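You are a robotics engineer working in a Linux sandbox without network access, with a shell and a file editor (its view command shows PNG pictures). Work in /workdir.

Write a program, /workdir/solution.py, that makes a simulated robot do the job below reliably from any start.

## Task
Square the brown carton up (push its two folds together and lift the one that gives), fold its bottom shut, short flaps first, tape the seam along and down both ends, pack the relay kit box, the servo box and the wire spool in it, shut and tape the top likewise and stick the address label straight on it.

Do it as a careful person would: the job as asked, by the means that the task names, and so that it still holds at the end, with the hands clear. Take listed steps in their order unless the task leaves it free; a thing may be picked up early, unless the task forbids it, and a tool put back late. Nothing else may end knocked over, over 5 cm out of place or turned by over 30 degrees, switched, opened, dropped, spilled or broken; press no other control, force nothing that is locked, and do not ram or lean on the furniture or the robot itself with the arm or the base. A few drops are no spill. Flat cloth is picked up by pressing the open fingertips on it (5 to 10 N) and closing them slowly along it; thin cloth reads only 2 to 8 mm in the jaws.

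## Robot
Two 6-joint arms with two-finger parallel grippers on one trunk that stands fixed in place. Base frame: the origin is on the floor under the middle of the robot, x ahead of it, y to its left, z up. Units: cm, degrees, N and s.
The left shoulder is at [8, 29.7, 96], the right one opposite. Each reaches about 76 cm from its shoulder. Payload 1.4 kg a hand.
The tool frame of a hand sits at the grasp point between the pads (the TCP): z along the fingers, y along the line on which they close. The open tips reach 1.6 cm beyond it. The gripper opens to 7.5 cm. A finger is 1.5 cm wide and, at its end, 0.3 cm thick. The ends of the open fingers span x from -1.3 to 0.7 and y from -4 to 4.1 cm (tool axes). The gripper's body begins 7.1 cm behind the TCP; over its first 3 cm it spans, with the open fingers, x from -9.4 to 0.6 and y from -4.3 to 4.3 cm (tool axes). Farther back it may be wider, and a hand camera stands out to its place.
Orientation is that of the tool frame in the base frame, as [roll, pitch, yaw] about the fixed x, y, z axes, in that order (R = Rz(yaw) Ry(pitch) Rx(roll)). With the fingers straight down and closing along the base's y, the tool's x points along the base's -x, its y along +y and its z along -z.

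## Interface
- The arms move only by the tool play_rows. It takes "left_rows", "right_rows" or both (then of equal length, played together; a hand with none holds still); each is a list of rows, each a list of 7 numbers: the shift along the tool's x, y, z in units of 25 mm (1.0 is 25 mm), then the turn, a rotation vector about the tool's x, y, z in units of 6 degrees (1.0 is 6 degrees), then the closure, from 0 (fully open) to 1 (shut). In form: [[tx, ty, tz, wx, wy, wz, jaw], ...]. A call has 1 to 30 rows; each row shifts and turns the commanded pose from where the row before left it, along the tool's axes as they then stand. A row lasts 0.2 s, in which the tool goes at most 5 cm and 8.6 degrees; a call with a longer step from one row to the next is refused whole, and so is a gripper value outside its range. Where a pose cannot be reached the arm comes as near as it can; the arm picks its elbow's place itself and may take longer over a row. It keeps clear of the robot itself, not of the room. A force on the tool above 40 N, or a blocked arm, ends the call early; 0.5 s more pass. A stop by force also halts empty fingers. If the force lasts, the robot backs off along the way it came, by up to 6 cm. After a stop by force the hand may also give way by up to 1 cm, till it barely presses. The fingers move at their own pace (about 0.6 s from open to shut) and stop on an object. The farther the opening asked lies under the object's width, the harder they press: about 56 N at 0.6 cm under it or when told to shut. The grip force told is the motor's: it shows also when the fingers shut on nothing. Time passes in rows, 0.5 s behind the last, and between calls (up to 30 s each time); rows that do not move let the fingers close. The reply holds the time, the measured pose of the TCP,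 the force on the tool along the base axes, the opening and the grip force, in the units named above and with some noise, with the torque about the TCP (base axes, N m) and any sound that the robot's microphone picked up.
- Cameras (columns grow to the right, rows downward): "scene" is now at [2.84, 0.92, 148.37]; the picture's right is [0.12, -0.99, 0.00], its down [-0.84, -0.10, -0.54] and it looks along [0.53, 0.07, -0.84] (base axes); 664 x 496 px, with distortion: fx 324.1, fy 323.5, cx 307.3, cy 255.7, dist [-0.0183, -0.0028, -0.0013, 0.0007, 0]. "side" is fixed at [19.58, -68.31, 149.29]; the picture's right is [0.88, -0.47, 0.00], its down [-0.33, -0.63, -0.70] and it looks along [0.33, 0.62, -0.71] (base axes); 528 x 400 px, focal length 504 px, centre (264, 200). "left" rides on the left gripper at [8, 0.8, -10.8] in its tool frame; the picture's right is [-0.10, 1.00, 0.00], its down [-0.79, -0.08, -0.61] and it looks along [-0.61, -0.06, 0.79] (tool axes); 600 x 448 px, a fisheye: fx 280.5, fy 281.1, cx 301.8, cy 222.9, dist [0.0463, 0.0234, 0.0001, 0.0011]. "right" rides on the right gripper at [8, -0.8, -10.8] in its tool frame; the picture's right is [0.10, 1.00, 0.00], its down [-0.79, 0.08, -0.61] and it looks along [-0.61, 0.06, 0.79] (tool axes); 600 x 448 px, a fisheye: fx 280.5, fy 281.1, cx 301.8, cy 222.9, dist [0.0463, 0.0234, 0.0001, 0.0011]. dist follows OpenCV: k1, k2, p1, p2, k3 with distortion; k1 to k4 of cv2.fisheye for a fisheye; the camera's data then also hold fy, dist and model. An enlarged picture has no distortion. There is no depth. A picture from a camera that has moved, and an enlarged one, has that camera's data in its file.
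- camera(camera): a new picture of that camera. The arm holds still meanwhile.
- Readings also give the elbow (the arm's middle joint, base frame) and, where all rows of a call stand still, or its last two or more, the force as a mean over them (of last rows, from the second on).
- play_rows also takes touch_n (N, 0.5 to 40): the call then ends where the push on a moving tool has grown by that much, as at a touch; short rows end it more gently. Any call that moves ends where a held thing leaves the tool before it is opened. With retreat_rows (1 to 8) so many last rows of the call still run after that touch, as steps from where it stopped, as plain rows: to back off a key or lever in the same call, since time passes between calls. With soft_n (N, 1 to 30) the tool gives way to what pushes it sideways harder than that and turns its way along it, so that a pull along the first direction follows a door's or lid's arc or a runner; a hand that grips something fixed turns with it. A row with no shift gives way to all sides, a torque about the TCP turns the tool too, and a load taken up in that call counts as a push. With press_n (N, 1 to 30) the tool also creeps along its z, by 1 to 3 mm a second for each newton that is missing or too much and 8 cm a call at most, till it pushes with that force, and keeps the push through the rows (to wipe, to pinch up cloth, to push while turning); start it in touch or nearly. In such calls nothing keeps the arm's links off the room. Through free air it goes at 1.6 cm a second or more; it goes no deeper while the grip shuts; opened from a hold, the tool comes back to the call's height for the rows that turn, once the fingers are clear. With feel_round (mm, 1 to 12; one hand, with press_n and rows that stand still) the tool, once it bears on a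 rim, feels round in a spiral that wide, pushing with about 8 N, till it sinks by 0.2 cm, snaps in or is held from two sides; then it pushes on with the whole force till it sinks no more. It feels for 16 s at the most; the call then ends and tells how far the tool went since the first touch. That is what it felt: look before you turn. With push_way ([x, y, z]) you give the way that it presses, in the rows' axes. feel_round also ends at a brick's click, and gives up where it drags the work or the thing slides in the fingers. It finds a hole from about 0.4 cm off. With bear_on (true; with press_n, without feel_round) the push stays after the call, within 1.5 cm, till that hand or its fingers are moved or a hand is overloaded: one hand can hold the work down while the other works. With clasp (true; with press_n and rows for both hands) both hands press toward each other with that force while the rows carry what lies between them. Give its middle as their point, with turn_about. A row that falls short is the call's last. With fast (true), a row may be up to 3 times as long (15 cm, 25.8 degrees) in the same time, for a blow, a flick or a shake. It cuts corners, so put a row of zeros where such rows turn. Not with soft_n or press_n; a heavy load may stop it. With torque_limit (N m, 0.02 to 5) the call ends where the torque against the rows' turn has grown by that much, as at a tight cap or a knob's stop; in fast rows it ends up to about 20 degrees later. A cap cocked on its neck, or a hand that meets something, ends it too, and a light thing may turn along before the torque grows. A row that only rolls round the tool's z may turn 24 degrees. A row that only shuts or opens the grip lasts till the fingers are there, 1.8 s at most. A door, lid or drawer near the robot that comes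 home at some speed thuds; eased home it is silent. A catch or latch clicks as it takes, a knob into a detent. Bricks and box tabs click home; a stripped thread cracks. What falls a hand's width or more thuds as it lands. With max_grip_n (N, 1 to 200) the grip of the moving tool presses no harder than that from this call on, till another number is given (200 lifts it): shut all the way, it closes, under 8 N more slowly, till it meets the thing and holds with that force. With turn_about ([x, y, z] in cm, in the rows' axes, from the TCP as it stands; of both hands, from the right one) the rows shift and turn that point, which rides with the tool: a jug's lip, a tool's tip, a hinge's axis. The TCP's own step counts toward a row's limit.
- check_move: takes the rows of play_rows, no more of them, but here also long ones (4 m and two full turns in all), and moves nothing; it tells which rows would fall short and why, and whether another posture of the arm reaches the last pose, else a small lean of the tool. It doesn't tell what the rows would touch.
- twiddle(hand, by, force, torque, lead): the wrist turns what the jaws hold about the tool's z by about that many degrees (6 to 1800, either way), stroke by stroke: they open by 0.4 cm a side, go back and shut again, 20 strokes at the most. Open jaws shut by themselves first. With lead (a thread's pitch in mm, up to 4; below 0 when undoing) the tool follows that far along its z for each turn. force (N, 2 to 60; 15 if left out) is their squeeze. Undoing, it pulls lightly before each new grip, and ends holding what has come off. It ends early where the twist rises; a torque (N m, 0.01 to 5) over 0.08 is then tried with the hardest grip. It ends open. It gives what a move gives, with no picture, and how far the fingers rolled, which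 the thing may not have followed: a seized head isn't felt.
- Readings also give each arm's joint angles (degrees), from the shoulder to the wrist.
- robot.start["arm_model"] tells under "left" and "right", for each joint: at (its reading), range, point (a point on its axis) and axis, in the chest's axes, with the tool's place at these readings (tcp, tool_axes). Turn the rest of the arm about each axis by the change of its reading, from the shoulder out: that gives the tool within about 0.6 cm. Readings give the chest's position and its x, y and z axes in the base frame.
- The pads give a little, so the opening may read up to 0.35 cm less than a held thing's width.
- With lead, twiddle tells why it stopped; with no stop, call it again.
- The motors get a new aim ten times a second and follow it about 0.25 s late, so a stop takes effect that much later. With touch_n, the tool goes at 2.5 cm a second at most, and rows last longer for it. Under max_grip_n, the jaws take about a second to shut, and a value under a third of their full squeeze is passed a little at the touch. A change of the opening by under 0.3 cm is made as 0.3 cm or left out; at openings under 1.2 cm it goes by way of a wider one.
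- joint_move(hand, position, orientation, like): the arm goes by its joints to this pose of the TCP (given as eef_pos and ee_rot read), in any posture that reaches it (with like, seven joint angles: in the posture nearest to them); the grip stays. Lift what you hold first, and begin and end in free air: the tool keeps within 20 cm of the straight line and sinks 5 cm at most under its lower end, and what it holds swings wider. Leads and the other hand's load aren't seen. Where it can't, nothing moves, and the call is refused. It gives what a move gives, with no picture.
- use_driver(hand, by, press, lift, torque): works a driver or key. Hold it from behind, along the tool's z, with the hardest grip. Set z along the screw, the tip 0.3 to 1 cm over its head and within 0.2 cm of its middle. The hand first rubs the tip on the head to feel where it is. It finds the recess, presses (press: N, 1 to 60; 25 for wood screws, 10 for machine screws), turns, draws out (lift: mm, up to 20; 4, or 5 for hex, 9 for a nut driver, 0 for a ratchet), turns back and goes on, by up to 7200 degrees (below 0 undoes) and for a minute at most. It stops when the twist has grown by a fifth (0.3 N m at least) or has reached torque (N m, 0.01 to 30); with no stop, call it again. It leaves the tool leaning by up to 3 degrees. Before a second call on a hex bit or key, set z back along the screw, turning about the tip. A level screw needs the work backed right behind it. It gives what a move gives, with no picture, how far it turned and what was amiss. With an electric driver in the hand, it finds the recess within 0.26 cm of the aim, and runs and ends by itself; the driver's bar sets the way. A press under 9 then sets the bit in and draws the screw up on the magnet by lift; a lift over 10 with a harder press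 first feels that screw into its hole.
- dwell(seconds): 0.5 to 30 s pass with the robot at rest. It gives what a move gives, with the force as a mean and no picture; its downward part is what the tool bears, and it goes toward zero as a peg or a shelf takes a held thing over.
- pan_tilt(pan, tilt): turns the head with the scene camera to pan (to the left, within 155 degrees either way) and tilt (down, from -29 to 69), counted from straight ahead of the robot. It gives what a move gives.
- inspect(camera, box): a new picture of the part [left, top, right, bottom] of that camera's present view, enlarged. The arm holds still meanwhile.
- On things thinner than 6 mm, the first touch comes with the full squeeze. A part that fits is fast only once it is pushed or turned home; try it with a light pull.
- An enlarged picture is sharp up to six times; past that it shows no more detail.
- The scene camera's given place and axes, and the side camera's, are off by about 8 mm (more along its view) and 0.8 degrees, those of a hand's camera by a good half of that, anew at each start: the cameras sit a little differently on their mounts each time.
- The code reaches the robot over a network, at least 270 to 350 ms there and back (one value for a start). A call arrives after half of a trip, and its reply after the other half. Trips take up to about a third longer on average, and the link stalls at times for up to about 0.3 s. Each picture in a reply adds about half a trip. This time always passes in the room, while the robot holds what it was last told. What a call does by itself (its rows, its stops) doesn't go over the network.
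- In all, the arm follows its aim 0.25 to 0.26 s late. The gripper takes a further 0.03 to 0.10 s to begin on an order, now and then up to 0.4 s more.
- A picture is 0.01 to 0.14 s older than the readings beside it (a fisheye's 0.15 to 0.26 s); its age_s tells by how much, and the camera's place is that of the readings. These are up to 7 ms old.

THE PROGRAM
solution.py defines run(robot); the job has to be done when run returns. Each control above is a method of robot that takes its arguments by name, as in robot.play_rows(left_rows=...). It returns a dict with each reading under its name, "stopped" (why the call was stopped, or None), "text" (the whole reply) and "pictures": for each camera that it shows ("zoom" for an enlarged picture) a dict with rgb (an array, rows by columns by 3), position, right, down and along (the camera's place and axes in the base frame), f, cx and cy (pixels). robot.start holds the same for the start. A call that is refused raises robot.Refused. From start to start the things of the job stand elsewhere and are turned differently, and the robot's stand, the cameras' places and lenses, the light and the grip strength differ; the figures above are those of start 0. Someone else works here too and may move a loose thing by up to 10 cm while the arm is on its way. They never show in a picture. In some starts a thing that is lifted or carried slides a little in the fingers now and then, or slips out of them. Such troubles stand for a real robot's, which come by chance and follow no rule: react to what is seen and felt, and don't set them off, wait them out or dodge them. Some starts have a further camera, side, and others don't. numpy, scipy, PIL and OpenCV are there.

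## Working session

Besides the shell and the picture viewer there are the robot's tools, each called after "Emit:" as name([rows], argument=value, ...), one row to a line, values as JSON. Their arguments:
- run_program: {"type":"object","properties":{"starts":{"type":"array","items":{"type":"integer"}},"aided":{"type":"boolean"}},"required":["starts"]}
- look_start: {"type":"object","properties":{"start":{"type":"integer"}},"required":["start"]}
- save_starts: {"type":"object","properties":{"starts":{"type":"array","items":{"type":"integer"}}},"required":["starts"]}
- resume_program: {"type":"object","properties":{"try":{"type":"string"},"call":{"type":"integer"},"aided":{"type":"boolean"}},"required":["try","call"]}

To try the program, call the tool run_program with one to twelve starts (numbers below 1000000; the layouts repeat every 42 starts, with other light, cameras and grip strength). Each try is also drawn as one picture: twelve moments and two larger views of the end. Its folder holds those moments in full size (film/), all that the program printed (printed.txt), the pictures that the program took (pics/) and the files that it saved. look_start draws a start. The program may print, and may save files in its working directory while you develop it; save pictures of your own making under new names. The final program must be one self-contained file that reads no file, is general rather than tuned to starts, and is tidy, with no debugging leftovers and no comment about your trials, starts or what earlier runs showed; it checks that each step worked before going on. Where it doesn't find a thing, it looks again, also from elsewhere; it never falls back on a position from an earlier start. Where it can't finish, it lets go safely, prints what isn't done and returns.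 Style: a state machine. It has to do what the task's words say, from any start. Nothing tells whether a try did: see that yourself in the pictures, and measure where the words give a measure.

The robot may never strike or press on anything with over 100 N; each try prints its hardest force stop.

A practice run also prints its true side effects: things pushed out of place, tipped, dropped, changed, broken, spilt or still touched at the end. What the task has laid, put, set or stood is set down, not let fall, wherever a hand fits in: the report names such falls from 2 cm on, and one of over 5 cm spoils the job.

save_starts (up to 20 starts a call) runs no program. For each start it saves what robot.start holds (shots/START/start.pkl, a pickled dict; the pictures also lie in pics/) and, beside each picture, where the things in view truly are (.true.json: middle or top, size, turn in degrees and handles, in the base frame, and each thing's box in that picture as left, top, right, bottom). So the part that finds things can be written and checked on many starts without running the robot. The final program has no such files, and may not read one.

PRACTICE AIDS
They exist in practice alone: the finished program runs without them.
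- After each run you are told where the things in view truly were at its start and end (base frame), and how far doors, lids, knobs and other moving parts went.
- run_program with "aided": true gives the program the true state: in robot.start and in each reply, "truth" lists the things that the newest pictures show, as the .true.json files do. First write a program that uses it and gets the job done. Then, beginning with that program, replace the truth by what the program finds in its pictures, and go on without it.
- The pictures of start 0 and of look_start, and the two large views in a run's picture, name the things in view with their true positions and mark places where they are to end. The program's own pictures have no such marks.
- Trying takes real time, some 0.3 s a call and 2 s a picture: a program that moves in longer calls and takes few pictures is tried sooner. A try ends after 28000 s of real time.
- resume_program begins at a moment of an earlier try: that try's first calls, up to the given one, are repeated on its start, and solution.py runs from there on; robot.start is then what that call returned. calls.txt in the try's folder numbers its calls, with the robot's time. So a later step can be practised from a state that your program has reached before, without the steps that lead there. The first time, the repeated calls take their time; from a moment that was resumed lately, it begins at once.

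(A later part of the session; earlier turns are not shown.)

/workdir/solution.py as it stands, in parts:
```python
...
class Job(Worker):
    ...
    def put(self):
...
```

View /workdir/view/m.png

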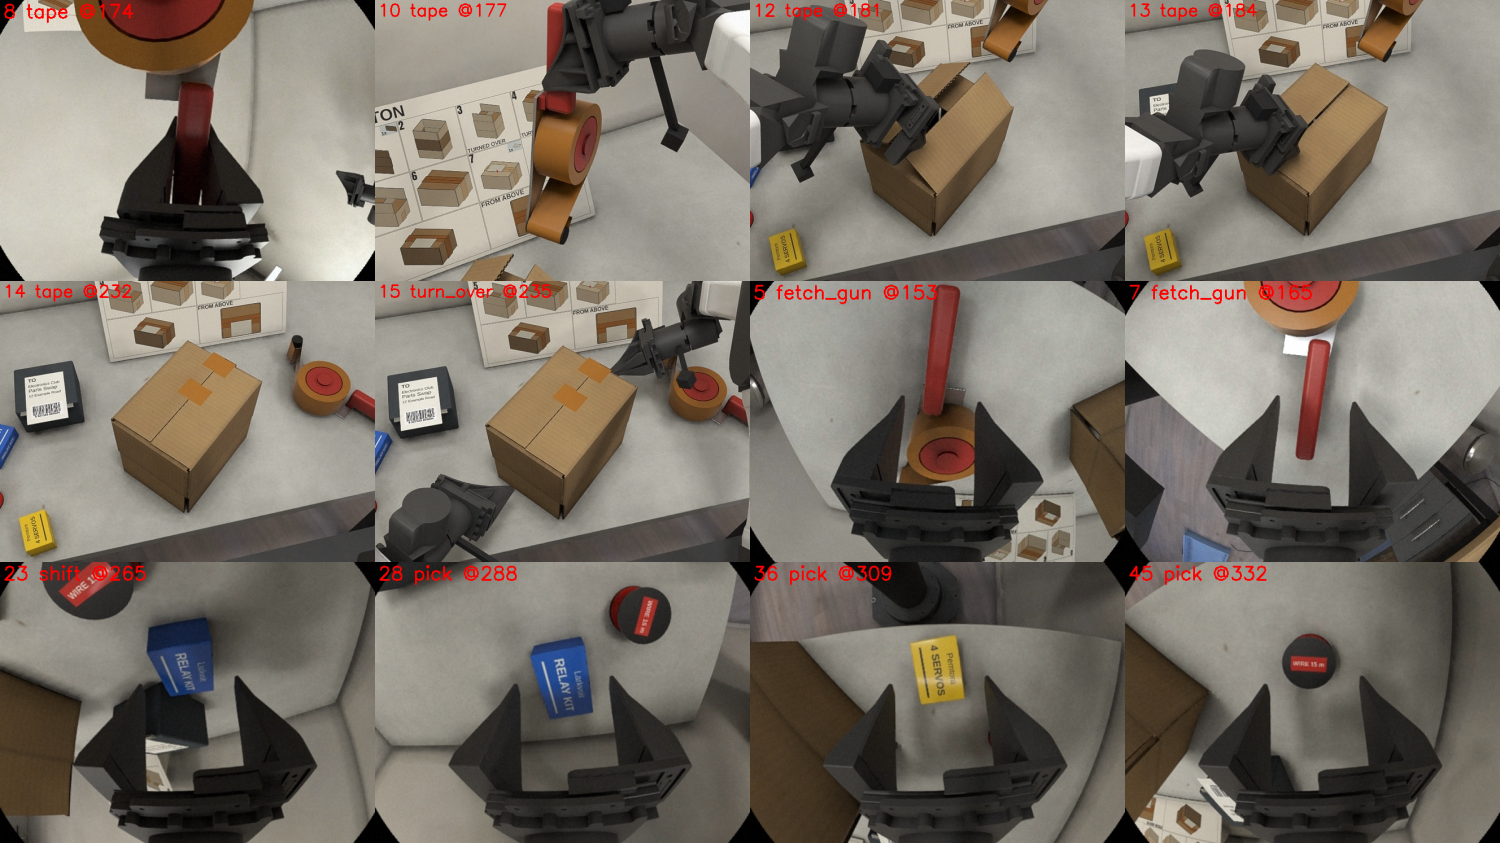

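```bash
cd /workdir
cut -c1-190 runs/046_start11/printed.txt | head -70; awk '/^def run/,0' runs/046_start11/solution.py | cut -c1-220; sed -n 170,233p runs/058_start11/calls.txt | awk '{printf "%s:%s ",$1,$2}'; head -3 runs/058_start11/calls.txt
```

```text
press bbf:87 fbf:90 lbf:91 lw:90 rbf:91 c [ 46.6 -14.   86.6] ax [0. 0. 1.] L 137 Lz -0.00
    true (array([-12.17,   0.35,  -4.42]), (-42, 92, 0)) meas [-13.84   1.08  -4.01] (-40, 89, 0) [9.9, -3.8, -1.2]
  | heard: rip
up bbf:89 fbf:90 lbf:91 lw:90 rbf:91 c [ 46.4 -13.6  86.9] ax [-0.02  0.02  1.  ] L 137 Lz -0.03
    true (array([-11.85,  -0.07,  -1.94]), (-42, 92, 1)) meas [-13.28   0.79  -1.55] (-40, 89, 0) [-6.3, -1.3, -9.3]
-1.2 [-13.33   0.93  -1.45]
-0.9 [-13.35   0.95  -1.1 ]
  | heard: rip
-0.6 [-13.3    1.06  -0.66]
-0.3 [-13.28   1.03  -0.15]
0.0 [-13.26   1.05   0.1 ]
0.3 [-13.27   1.01   0.57]
  | heard: rip
0.6 [-13.11   1.12   0.99]
0.9 [-8.85  0.63  1.28]
  | heard: rip
down bbf:89 fbf:90 lbf:92 lw:90 rbf:92 c [ 46.6 -13.9  86.6] ax [0. 0. 1.] L 136 Lz 0.00
    true (array([-4.03, -0.09,  1.15]), (-41, 94, 0)) meas [-6.17  0.65  1.24] (-40, 91, 0) [5.0, -2.2, 8.5]
  | heard: rip, rip
top bbf:89 btf:4 fbf:90 lbf:92 lw:90 rbf:92 C [41.6, -19.1, 86.6]
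    true (array([-1.75,  0.94,  1.22]), (-43, 79, -1)) meas [-3.61  1.66  1.87] (-41, 76, -1) [4.8, -0.1, 8.8]
side bbf:90 btf:2 fbf:90 lbf:90 lw:90 rbf:92 c [ 46.8 -13.8  86.6] ax [0. 0. 1.] L 137 Lz 0.00
    true (array([-1.7 ,  0.78,  1.12]), (-42, 79, -1)) meas [-3.61  1.54  1.82] (-41, 76, -1) [1.7, -1.4, 7.0]
  | heard: rip
top bbf:90 fbf:90 lbf:90 lw:90 rbf:92 c [ 46.8 -13.8  86.6] ax [0. 0. 1.] L 137 Lz 0.00
    true (array([ 6.36, -0.57,  1.36]), (-43, 25, 1)) meas [6.4  0.61 2.8 ] (-41, 25, 1) [1.4, -4.1, 3.4]
  | heard: rip
7.5 [7.17 0.73 2.85]
8.0 [7.7  0.74 2.82]
8.5 [8.21 0.76 2.81]
  | heard: rip
9.0 [8.76 0.77 2.82]
9.5 [9.23 0.72 2.78]
10.0 [9.53 0.66 2.79]
10.5 [10.15  0.69  2.78]
11.0 [12.87  1.27 -0.05]
off bbf:90 fbf:90 lbf:90 lw:89 rbf:92 c [ 46.8 -13.8  86.6] ax [0. 0. 1.] L 137 Lz 0.00
    true (array([13.61,  0.26, -2.03]), (-42, 29, -1)) meas [13.32  1.19 -0.18] (-41, 28, 0) [-0.3, -1.0, -0.3]
wall bbf:90 fbf:90 lbf:90 lw:90 rbf:92 c [ 46.8 -13.8  86.6] ax [0. 0. 1.] L 137 Lz 0.00
    true (array([12.11, -1.19, -1.28]), (-45, 27, 0)) meas [11.43 -0.43  0.8 ] (-44, 25, 1) [-2.4, 1.7, -0.7]
  | heard: rip
wall bbf:90 fbf:90 lbf:90 lw:90 rbf:92 c [ 47.6 -14.   86.6] ax [0. 0. 1.] L 140 Lz 0.00
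    true (array([11.27, -0.99, -6.01]), (-44, 29, 0)) meas [10.56 -0.21 -3.87] (-43, 26, 1) [-5.2, 2.5, 0.3]
cut36 bbf:90 fbf:90 lbf:90 lw:90 rbf:92 c [ 47.6 -14.   86.6] ax [0. 0. 1.] L 140 Lz 0.00
    true (array([11.27, -0.71, -5.91]), (-44, 34, 0)) meas [10.4   0.17 -3.72] (-43, 32, 0) [-2.1, 2.8, -8.9]
cut42 bbf:90 fbf:90 lbf:90 lw:90 rbf:92 c [ 47.6 -14.   86.6] ax [0. 0. 1.] L 140 Lz 0.00
    true (array([11.09, -0.67, -5.53]), (-44, 39, 0)) meas [10.17  0.21 -3.55] (-43, 37, 0) [-3.1, 3.2, -8.6]
cut48 bbf:90 fbf:90 lbf:90 lw:90 rbf:92 c [ 47.7 -14.   86.6] ax [0. 0. 1.] L 140 Lz 0.00
    true (array([11.31, -0.63, -5.55]), (-44, 45, 0)) meas [ 9.96  0.2  -3.54] (-43, 43, 0) [-2.6, 2.9, -9.3]
  | heard: snap
cut54 bbf:90 fbf:90 lbf:90 lw:90 rbf:92 c [ 47.7 -14.   86.6] ax [0. 0. 1.] L 140 Lz 0.00
    true (array([11.33, -0.51, -5.49]), (-45, 51, 0)) meas [ 9.89  0.33 -3.6 ] (-43, 49, 0) [-3.7, 2.7, -9.2]
def run(robot):
    b=Dev(robot); c,a,d=A(46.6,-14,86.6),Z,-rz(-43)@X; psi=heading(-d); w=np.cross(Z,-d); top=A(c[0],c[1],92.1)
    L=lambda P:A((P-top)@d,(P-top)@w,P[2]-92.1); M=lambda:L(gmeas(b)[0])
    def rep(tag,pic=False):
        b.truth(tag,('side',)); g=gtrue(b); m=gmeas(b)
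        print('    true',g and (L(g[0]),g[1:]),'meas',L(m[0]),m[1:],b.reply['right_force'])
        if pic: b.zoom('side',m[0]+[0,0,1],14)
    def C(s,z,e,f=(0,0,0)):  # measured coordinates
        return gcmd(top+s*d+[0,0,z]+1.0*w,psi+2,e-3,f)
    def G(*a,**k): b.line('right',C(*a),**k)
    G(-14,-4,92,7*d,step=.5); rep('press'); s0=M()[0]
    G(s0,-1.5,92,7*d,step=.5); rep('up'); s0=M()[0]; z=-1.5
    for k in range(15):
        z+=.3; G(s0,z,92,5*d,step=.5); print(round(z,1),M())
        if M()[0]>s0+1.6: break
    s,_,z=M(); G(s+.5,z,90,[0,0,-6],step=.5); rep('down',1); z=M()[2]
    G(-3,z,80,[0,0,-7],step=.7); rep('top'); b.zoom('side',top-10.8*d-[0,0,3],7)
    R=pointing(psi-35,35); P=top+6.3*d
    b.line('left',tip_at(P+[0,0,.5],R),step=.5); b.line('left',tip_at(P+[0,0,3],R),step=.5)
    R2=pointing(psi-50,25,-40); P2=top+6*d+6*w
    b.line('left',tip_at(P2+[0,0,3],R2),step=1.,jaw=1); b.line('left',pressing('left',tip_at(P2+[0,0,.5],R2),[0,0,-15]),step=.5); rep('side')
    G(7,z+1,30,[0,0,-8],step=.7); rep('top'); s=7; z0=M()[2]
    for k in range(15):
        s+=.5; G(s,z0,30,[0,0,-8],step=.5); print(s,M())
        if M()[2]<z0-.8: break
    s,_,z=M(); G(s,z0-2.6,30,step=.5); rep('off')
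    G(s,z0-2.8,30,-7*d,step=.5); rep('wall',1); s=M()[0]
    G(s,z0-7,30,-7*d,step=.5); rep('wall',1)
    for e in (36,42,48,54):
        G(s,z0-7,e,-5*d,step=.5); rep('cut%d'%e)
    b.shift('right',6*d+[0,0,4],step=1); b.shift('right',[0,0,8]); b.line('left',tip_at(P2+[0,0,.5],R2),step=.5); b.shift('left',[0,0,5])
    b.env['carton']=Box(c+[0,0,-3.5],[10.9,7.9,9.2],rz(psi))
    b.travel('left',tip_at(A(32,28,101),pointing(-20,60)))
    b.travel('right',gun(A(50,-42,88),-30,60))
    b.zoom('scene',top-[0,0,3],17)
170:501.8 171:502.9 172:503.2 173:505.1 174:505.4 175:506.0 176:510.5 177:512.2 178:512.6 179:513.2 180:517.3 181:523.6 182:524.0 183:527.4 184:528.9 185:532.4 186:535.1 187:536.6 188:537.7 189:538.8 190:540.0 191:541.1 192:542.4 193:543.5 194:544.6 195:545.6 196:548.3 197:551.3 198:555.8 199:558.8 200:562.3 201:567.6 202:572.5 203:573.8 204:575.0 205:576.4 206:577.6 207:578.9 208:580.2 209:581.5 210:582.8 211:584.0 212:586.1 213:588.6 214:591.7 215:594.7 216:596.8 217:598.9 218:601.0 219:603.9 220:606.1 221:609.4 222:613.7 223:621.5 224:625.9 225:627.8 226:630.7 227:632.5 228:634.4 229:640.3 230:640.7 231:646.5 232:653.7 233:654.0 1 1.0 s play_rows
2 5.7 s play_rows
3 7.1 s pan_tilt
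```

```bash
cd /workdir; ls; wc -l src/*
```

```text
dev
pics
runs
shots
solution.py
src
start0
tools
view
   128 src/a_geom.py
   109 src/b_arm.py
   177 src/c_motion.py
   155 src/d_shot.py
    82 src/e_carton.py
   125 src/e_fit.py
   113 src/e_things.py
    39 src/f_calibrate.py
   104 src/g_room.py
   203 src/h_plans.py
   220 src/h_tools.py
    36 src/i_eyes.py
   256 src/j_worker.py
   338 src/k_job.py
    30 src/l_run.py
  2115 total
```

```bash
cd /workdir; cat src/k_job.py
```

```text
# ---------------------------------------------------------------- the job

SQUARING_PLACE, FLAP_PLACE, TAPING_PLACE = vec(44, -12, -90), vec(39, -4, -90), vec(42, -15, -49)
TIPPING_PLACE, PACKING_PLACE = vec(44, -10, -90), {LEFT: vec(38, -1, -130), RIGHT: vec(38, -2, -50)}


def thing_outline(shot, boxes, margin):
    mask = np.zeros_like(shot.free)
    for box in boxes:
        mask |= shot.area(box.centre + (CUBE * (box.half + margin)) @ box.R.T)
    return mask


class Job(Worker):
    """The state machine: each state does one step, checks it and names the next state."""

    def __init__(self, robot):
        super().__init__(robot)
        self.bottom_done, self.gun_home, self.packer, self.label_roll = False, None, LEFT, None

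    def survey(self):
        self.raise_arms()
        shots = self.eyes.calibrate()
        found = {}
        for name, finder in {'carton': find_flat, **FINDERS}.items():
            found[name] = next((place for place in map(finder, shots) if place is not None), None)
            if found[name] is None:
                raise Failed('the %s is not to be seen' % name)
        self.carton = Carton(found.pop('carton'), 90, 2)
        self.room.places.update(found)
        shot = max(shots, key=lambda shot: shot.axes[2] @ unit(self.carton.centre - shot.origin))
        known = thing_outline(shot, self.room.boxes()[1:] + [self.carton.hull(), PLATE], 1.2)
        self.room.edge = edge = find_edge(shot, self.carton.centre, known)
        left = rz(edge[2])[:2, 1]
        wall = max([place[:2] @ left + 12 for place in found.values()] + [vec(x, 43) @ left for x in (-15, 15)])
        self.room.places['wall'] = np.r_[edge[:2] + wall * left, edge[2]]
        leaflet = find_leaflet(shot, edge, known)
        if leaflet is not None:
            self.room.places['leaflet'] = leaflet
        self.gun_home, self.packer = found['gun'], LEFT if np.mean([found[name][1] for name in ITEMS]) > 0 else RIGHT
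        self.look()
        return 'square_up'

    # -- squaring up

    def square_up(self):
        if self.carton.corner > 30:
            return 'stand_up'
        plan = plan_squaring(self.room, self.carton) if abs(wrap(self.carton.place[2] + 90)) < 70 else None
        if not plan or plan.score < 0.3:
            goal, there = first_good(stations(self.room, self.carton, SQUARING_PLACE), lambda c: plan_squaring(self.room, c))
            if there and (not plan or there.score > plan.score + 0.3):
                self.drag(goal)
                return 'square_up'
        if not plan:
            raise Failed('there is no room to square the carton up')
        self.lift_fold(plan)
        self.raise_arms()
        self.look()
        if self.carton.corner < 30:
            raise Failed('the carton stayed flat')
        return 'stand_up'

    def lift_fold(self, plan):
        arms, flat = self.arms, self.carton
        along, R = flat.R[:, 0], {hand: plan.poses[hand][0][1] for hand in HANDS}
        tips = {hand: plan.poses[hand][0][0] + R[hand] @ TIP for hand in HANDS}
        arms.travel({hand: tip_at(tips[hand] + 5 * Z, R[hand]) for hand in HANDS}, 1)
        self.still_there()
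        arms.follow([{hand: tip_at(tips[hand] + 1.8 * Z, R[hand]) for hand in HANDS}], step=1.2)
        for hand in HANDS:
            arms.shift(hand, -3.3 * Z, step=0.5, touch_n=10)
            tips[hand][2] = arms.point(hand)[2]
        table, hover = tips[RIGHT][2], 0.55
        for inward in (0, 1, 2, 3, 3.7):
            arms.play({RIGHT: between(arms.aim[RIGHT], tip_at(tips[RIGHT] - inward * along + hover * Z, R[RIGHT]), 2)})
            hover += 0.6 * (table + 0.3 - arms.point(RIGHT)[2])
        tips = {LEFT: arms.point(LEFT), RIGHT: vec(*arms.point(RIGHT)[:2], table + hover)}

        def push(force, tip):
            goals = {LEFT: pressing(LEFT, tip_at(tips[LEFT], R[LEFT]), 0.7 * force * along - 3 * Z),
                     RIGHT: pressing(RIGHT, tip_at(tip, R[RIGHT]), -force * along)}
            return {hand: between(arms.aim[hand], goal, max(4, steps_between(arms.aim[hand], goal, 1.5, 4))) for hand, goal in goals.items()}

        arms.play(push(6, tips[RIGHT]))
        span, fold = (arms.point(RIGHT) - arms.point(LEFT)) @ along, tips[RIGHT] + 0.8 * Z
        for force in (6, 12, 17, 22, 27, 32):
            moved = arms.play(push(force, fold))
            if not moved or (arms.point(RIGHT) - arms.point(LEFT)) @ along < span - 3:
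                break
        fold[2] -= 0.8
        for angle, force in ((6, 14), (15, 10), (30, 7), (45, 6), (60, 5), (75, 4), (90, 3), (100, 2), (107, 2)):
            arms.play(push(force, fold_arc(flat, fold, [angle])[0]))
        arms.wait(6)
        arms.line(RIGHT, *[tip_at(tip + 0.6 * along, R[RIGHT]) for tip in fold_arc(flat, fold, (90, 75, 60, 45))], step=1.5)
        arms.follow([{LEFT: tip_at(tips[LEFT] + 2.5 * (Z - 0.7 * along), R[LEFT]),
                      RIGHT: tip_at(fold_arc(flat, fold, [45])[0] + 2 * along + 5 * Z, R[RIGHT])}], step=1.5)
        self.carton = flat.but(corner=60, place=flat.place - np.r_[along[:2] * (1 + WIDTH / 2 * (1 - cos(60))), 0])

    def drag(self, goal):
        """Slides the flat carton toward a goal, by at most 45 degrees."""
        flat, arms = self.carton, self.arms
        angle = wrap(goal.place[2] - flat.place[2])
        goal = goal.but(place=vec(*goal.place[:2], flat.place[2] + angle))
        goal = flat.toward(goal, 1 / np.ceil(abs(angle) / 45 + 0.01))
        plan = plan_drag(self.room, flat, goal)
        if not plan:
            raise Failed('the flat carton cannot be slid')
        above = lambda k, z: {hand: (poses[k][0] + z * Z, poses[k][1]) for hand, poses in plan.poses.items()}
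        arms.travel(above(0, 4), 1)
        self.still_there()
        arms.follow([above(0, 0.5)], step=1)
        arms.follow([{hand: pressing(hand, pose, -7 * Z) for hand, pose in above(k, 0).items()} for k in range(4)], step=0.8)
        arms.follow([above(3, 0.5), above(3, 4)], step=1)
        self.raise_arms()
        self.look(goal, flat)

    def stand_up(self):
        """Tips the lying carton so that its working end is on top."""
        if self.carton.tilt:
            tube = self.carton
            ideal = vec(*FLAP_PLACE[:2], tube.place[2] / 2 - 45)
            _, plan = first_good(stations(self.room, tube.but(tilt=0), ideal, 60), lambda c: plan_carry(self.room, tube, c), 1.2)
            if not plan:
                raise Failed('there is no room to stand the carton up')
            self.by_flaps(plan)
        if self.carton.tilt:
            raise Failed('the carton did not stand up')
        return 'pick' if self.bottom_done else 'true_up'

    def true_up(self):
        """Bends the corner creases past square until the tube stays square."""
        for seconds in (4, 15, 30):
            off = self.carton.corner - 90
            if abs(off) < 5:
                break
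            corner = WIDEST_CORNER + 3 if off < 0 else 60 - off / 2
            plan = self.bring(FLAP_PLACE, lambda c: plan_shear(self.room, c, corner), 0.3, 60)
            self.by_flaps(plan, 6, seconds)
        if abs(self.carton.corner - 90) > 9:
            raise Failed('the carton will not stay square')
        return 'fold_short'

    # -- folding and taping

    def fold_short(self):
        if self.carton.flaps[list(SHORT)].min() > 87:
            return 'fold_long'
        plan = self.bring(FLAP_PLACE, lambda c: plan_short(self.room, c), 0.7)
        self.approach(plan, 1 - PINCH_OPEN / 7.5)
        self.play(plan, range(1, 5), step=1.2)
        self.arms.grip(HANDS, 1 - PINCH_SHUT / 7.5)
        self.arms.wait(30)
        self.arms.grip(HANDS, 1 - PINCH_OPEN / 7.5)
        self.play(plan, [5], step=1.5)
        self.carton = self.carton.folded(SHORT, 90)
        self.raise_arms()
        self.look()
        if self.carton.flaps[list(SHORT)].min() < 84:
            raise Failed('a short flap springs back too far')
        return 'fold_long'

    def fold_long(self):
        """Folds one long flap down and holds it till it sets, while the other hand backs the carton."""
        if self.carton.flaps[list(LONG)].min() > 44:
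            return 'fetch_gun'
        self.bring(TAPING_PLACE, lambda c: weakest(plan_tape(self.room, c), lambda: plan_long(self.room, c)))
        walls, arms = facing_walls(self.carton, LONG), self.arms
        hand = RIGHT if self.carton.flaps[walls[RIGHT]] <= 44 else LEFT
        poses = plan_long(self.room, self.carton).poses
        arc, backing = poses[hand][:6], poses[OTHER[hand]][6]
        off = backing[0] + 2 * self.carton.outward(walls[OTHER[hand]]), backing[1]
        arms.travel({hand: arc[0], OTHER[hand]: off}, 1)
        self.still_there()
        arms.line(OTHER[hand], backing, step=0.7)
        force = vec(0, 4, 0)
        for angle in (*range(0, 91, 10), 90):
            axes = self.carton.folded([walls[hand]], angle).axes[4 + walls[hand]] * vec(1, -1, 1)
            tip = flap_arc(self.carton, walls[hand], [angle], LONG_RADIUS)[0]
            arms.line(hand, pressing(hand, tip_at(tip, arc[0][1]), axes @ force), step=0.6)
            force = np.clip(force + 3.5 * (tip - arms.point(hand)) @ axes, (-5, 2, -3), (5, 20, 6))
        arms.wait(25)
        arms.line(OTHER[hand], off, step=0.7)
        arms.line(hand, *arc[:0:-1], step=1.2)
        self.raise_arms()
        self.look(self.carton.folded([walls[hand]], 52))
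        if self.carton.flaps[walls[hand]] <= 44:
            raise Failed('a long flap springs back too far')
        return 'fold_long'

    def fetch_gun(self):
        self.bring(TAPING_PLACE, lambda c: plan_tape(self.room, c), 0.3)
        self.find('gun')
        for _ in range(3):
            plan = plan_gun_grasp(self.room, self.carton, self.room.places['gun'], WORK_GRIP)
            if plan and plan.score > 0.6:
                self.take_gun(WORK_GRIP)
                self.arms.line(RIGHT, laden(plan.poses[RIGHT][2], WORK_GRIP), step=1.5)
                return 'tape'
            parking = plan_gun_parking(self.room, self.carton)
            if parking is not None:
                self.move_gun(parking)
        raise Failed('the gun cannot be taken in hand')

    def tape(self):
        arms, plan = self.arms, plan_tape(self.room, self.carton)
        if not plan:
            raise Failed('there is no room to tape the carton')
        stroke, left = Stroke(arms, self.carton.folded(WALLS, 90)), plan.poses[LEFT]
        arms.travel({RIGHT: stroke.command(*GUN_COURSE[0])})
        stroke.go(*GUN_COURSE[0])
        self.eyes.from_hand(RIGHT)
        self.eyes.close_up(arms.point(RIGHT, in_tool(WORK_GRIP, ROLL)), 18)
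        arms.travel({LEFT: left[0]}, 0)
        self.still_there()
        arms.line(LEFT, left[1], step=0.6)
        arms.line(LEFT, left[2], pressing(LEFT, left[2], -18 * Z), step=0.4, jaw=0.35, jaws_over=(0, 0.5))
        self.eyes.close_up(self.carton.centre, 24)
        level = stroke.up_far_end()
        arms.line(LEFT, left[2], left[1], step=0.6)
        arms.line(LEFT, left[3], step=1, jaw=1)
        arms.line(LEFT, pressing(LEFT, left[4], -15 * Z), step=0.5)
        stroke.down_near_end(level)
        stroke.away()
        arms.line(LEFT, left[4], left[3], step=0.6)
        self.carton = stroke.carton
        self.raise_arms(LEFT)
        self.set_down(RIGHT)
        self.raise_arms()
        self.look()
        if self.carton.flaps[list(LONG)].min() < 80:
            raise Failed('the tape does not hold the flaps')
        return 'return_gun' if self.bottom_done else 'turn_over'

    def turn_over(self):
        """Lays the carton on its side, open end toward the robot."""
        if self.carton.tilt == 0:
            self.by_clasp(self.bring(TIPPING_PLACE, lambda c: abs(c.place[2] + 90) < 25 and plan_clasp(self.room, c, c.but(tilt=-90)), 0.7))
        if self.carton.tilt != -90:
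            raise Failed('the carton did not tip over')
        self.carton, self.bottom_done = self.carton.other_end(), True
        return 'stand_up'

    # -- packing

    def unpacked(self):
        return next((name for name in ITEMS if name not in self.carton.contents), None)

    def take_item(self, name, plan, grip):
        (hand, poses), = plan.poses.items()
        self.take_up(hand, name, grip, poses, grip_width(name, grip))
        self.arms.line(hand, poses[2], step=1.5)
        return hand

    def pick(self):
        name, hand = self.unpacked(), self.packer
        if name is None:
            return 'fold_short'
        self.find(name)
        if not packing_picks(self.room, None, name, hand):
            return 'shift'
        plan = self.bring(PACKING_PLACE[hand], lambda c: plan_item(self.room, c, name, hand), 0.3)
        self.take_item(name, plan, plan.goal)
        return 'put'

    def shift(self):
        """Sets a thing that lies badly for packing down in a better spot."""
        name = self.unpacked()
        plan = self.bring(PACKING_PLACE[self.packer], lambda c: plan_shift(self.room, c, name, self.packer), 0.1)
        grip, spot = plan.goal
        self.set_down(self.take_item(name, plan, grip), spot)
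        self.raise_arms()
        return 'pick'

    def put(self):
        (hand, (name, grip, _)), = self.held.items()
        plan = plan_put(self.room, self.carton, name, hand, grip)
        if not plan:
            raise Failed('there is no room for the %s in the carton' % name)
        self.approach(plan, None)
        self.eyes.from_hand(hand)
        self.play(plan, range(1, 5), step=1)
        self.play(plan, [5], step=0.6)
        self.eyes.from_hand(hand)
        self.let_go(hand, self.arms.opening(hand) + LET_GO)
        self.play(plan, range(4, -1, -1), step=1.2)
        self.eyes.from_hand(hand)
        self.carton = self.carton.but(contents={**self.carton.contents, name: plan.goal})
        self.raise_arms()
        self.look()
        return 'pick'

    # -- finishing

    def return_gun(self):
        self.find('gun')
        for _ in range(3):
            place = self.room.places['gun']
            if np.linalg.norm(placed(ROLL, place) - placed(ROLL, self.gun_home)) < 2 and abs(wrap(place[2] - self.gun_home[2])) < 10:
                return 'peel'
            self.move_gun(self.gun_home)
        raise Failed('the gun is not back in its place')

    def peel(self):
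        self.find('label')
        plan, arms = self.bring(TAPING_PLACE, lambda c: plan_label(self.room, c), 0.4), self.arms
        arms.travel({LEFT: plan.poses[LEFT][0]}, 0.35)
        self.close_look(LEFT, 'label')
        self.play(plan, (1, 2), step=0.5)
        self.eyes.from_hand(LEFT)
        arms.grip([LEFT], 1)
        self.play(plan, (3, 4, 5), step=0.5)
        self.eyes.from_hand(LEFT)
        self.label_roll, arms.load[LEFT] = plan.goal, LABEL_BALLS * vec(1, np.sign(plan.poses[LEFT][0][1][2, 1]), 1, 1)
        return 'stick'

    def stick(self):
        arms, plan = self.arms, plan_stick(self.room, self.carton, self.label_roll)
        if not plan:
            raise Failed('there is no room to stick the label on')
        left, right = plan.poses[LEFT], plan.poses[RIGHT]
        arms.travel({LEFT: left[0]})
        self.still_there()
        self.eyes.close_up(arms.point(LEFT), 12)
        self.eyes.from_hand(LEFT)
        arms.line(LEFT, *left[1:5], step=0.5)
        self.eyes.close_up(arms.point(LEFT), 12)
        arms.load[LEFT] = ()
        arms.travel({RIGHT: right[4]}, 1)
        arms.line(RIGHT, right[5], pressing(RIGHT, right[5], -6 * Z), step=0.5)
        arms.line(LEFT, left[5], step=0.15, jaw=0.84, jaws_over=(0, 1))
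        arms.line(LEFT, *left[6:], step=0.5)
        arms.line(RIGHT, right[5], right[7], step=0.5)
        self.raise_arms()
        self.look()
        return None
```

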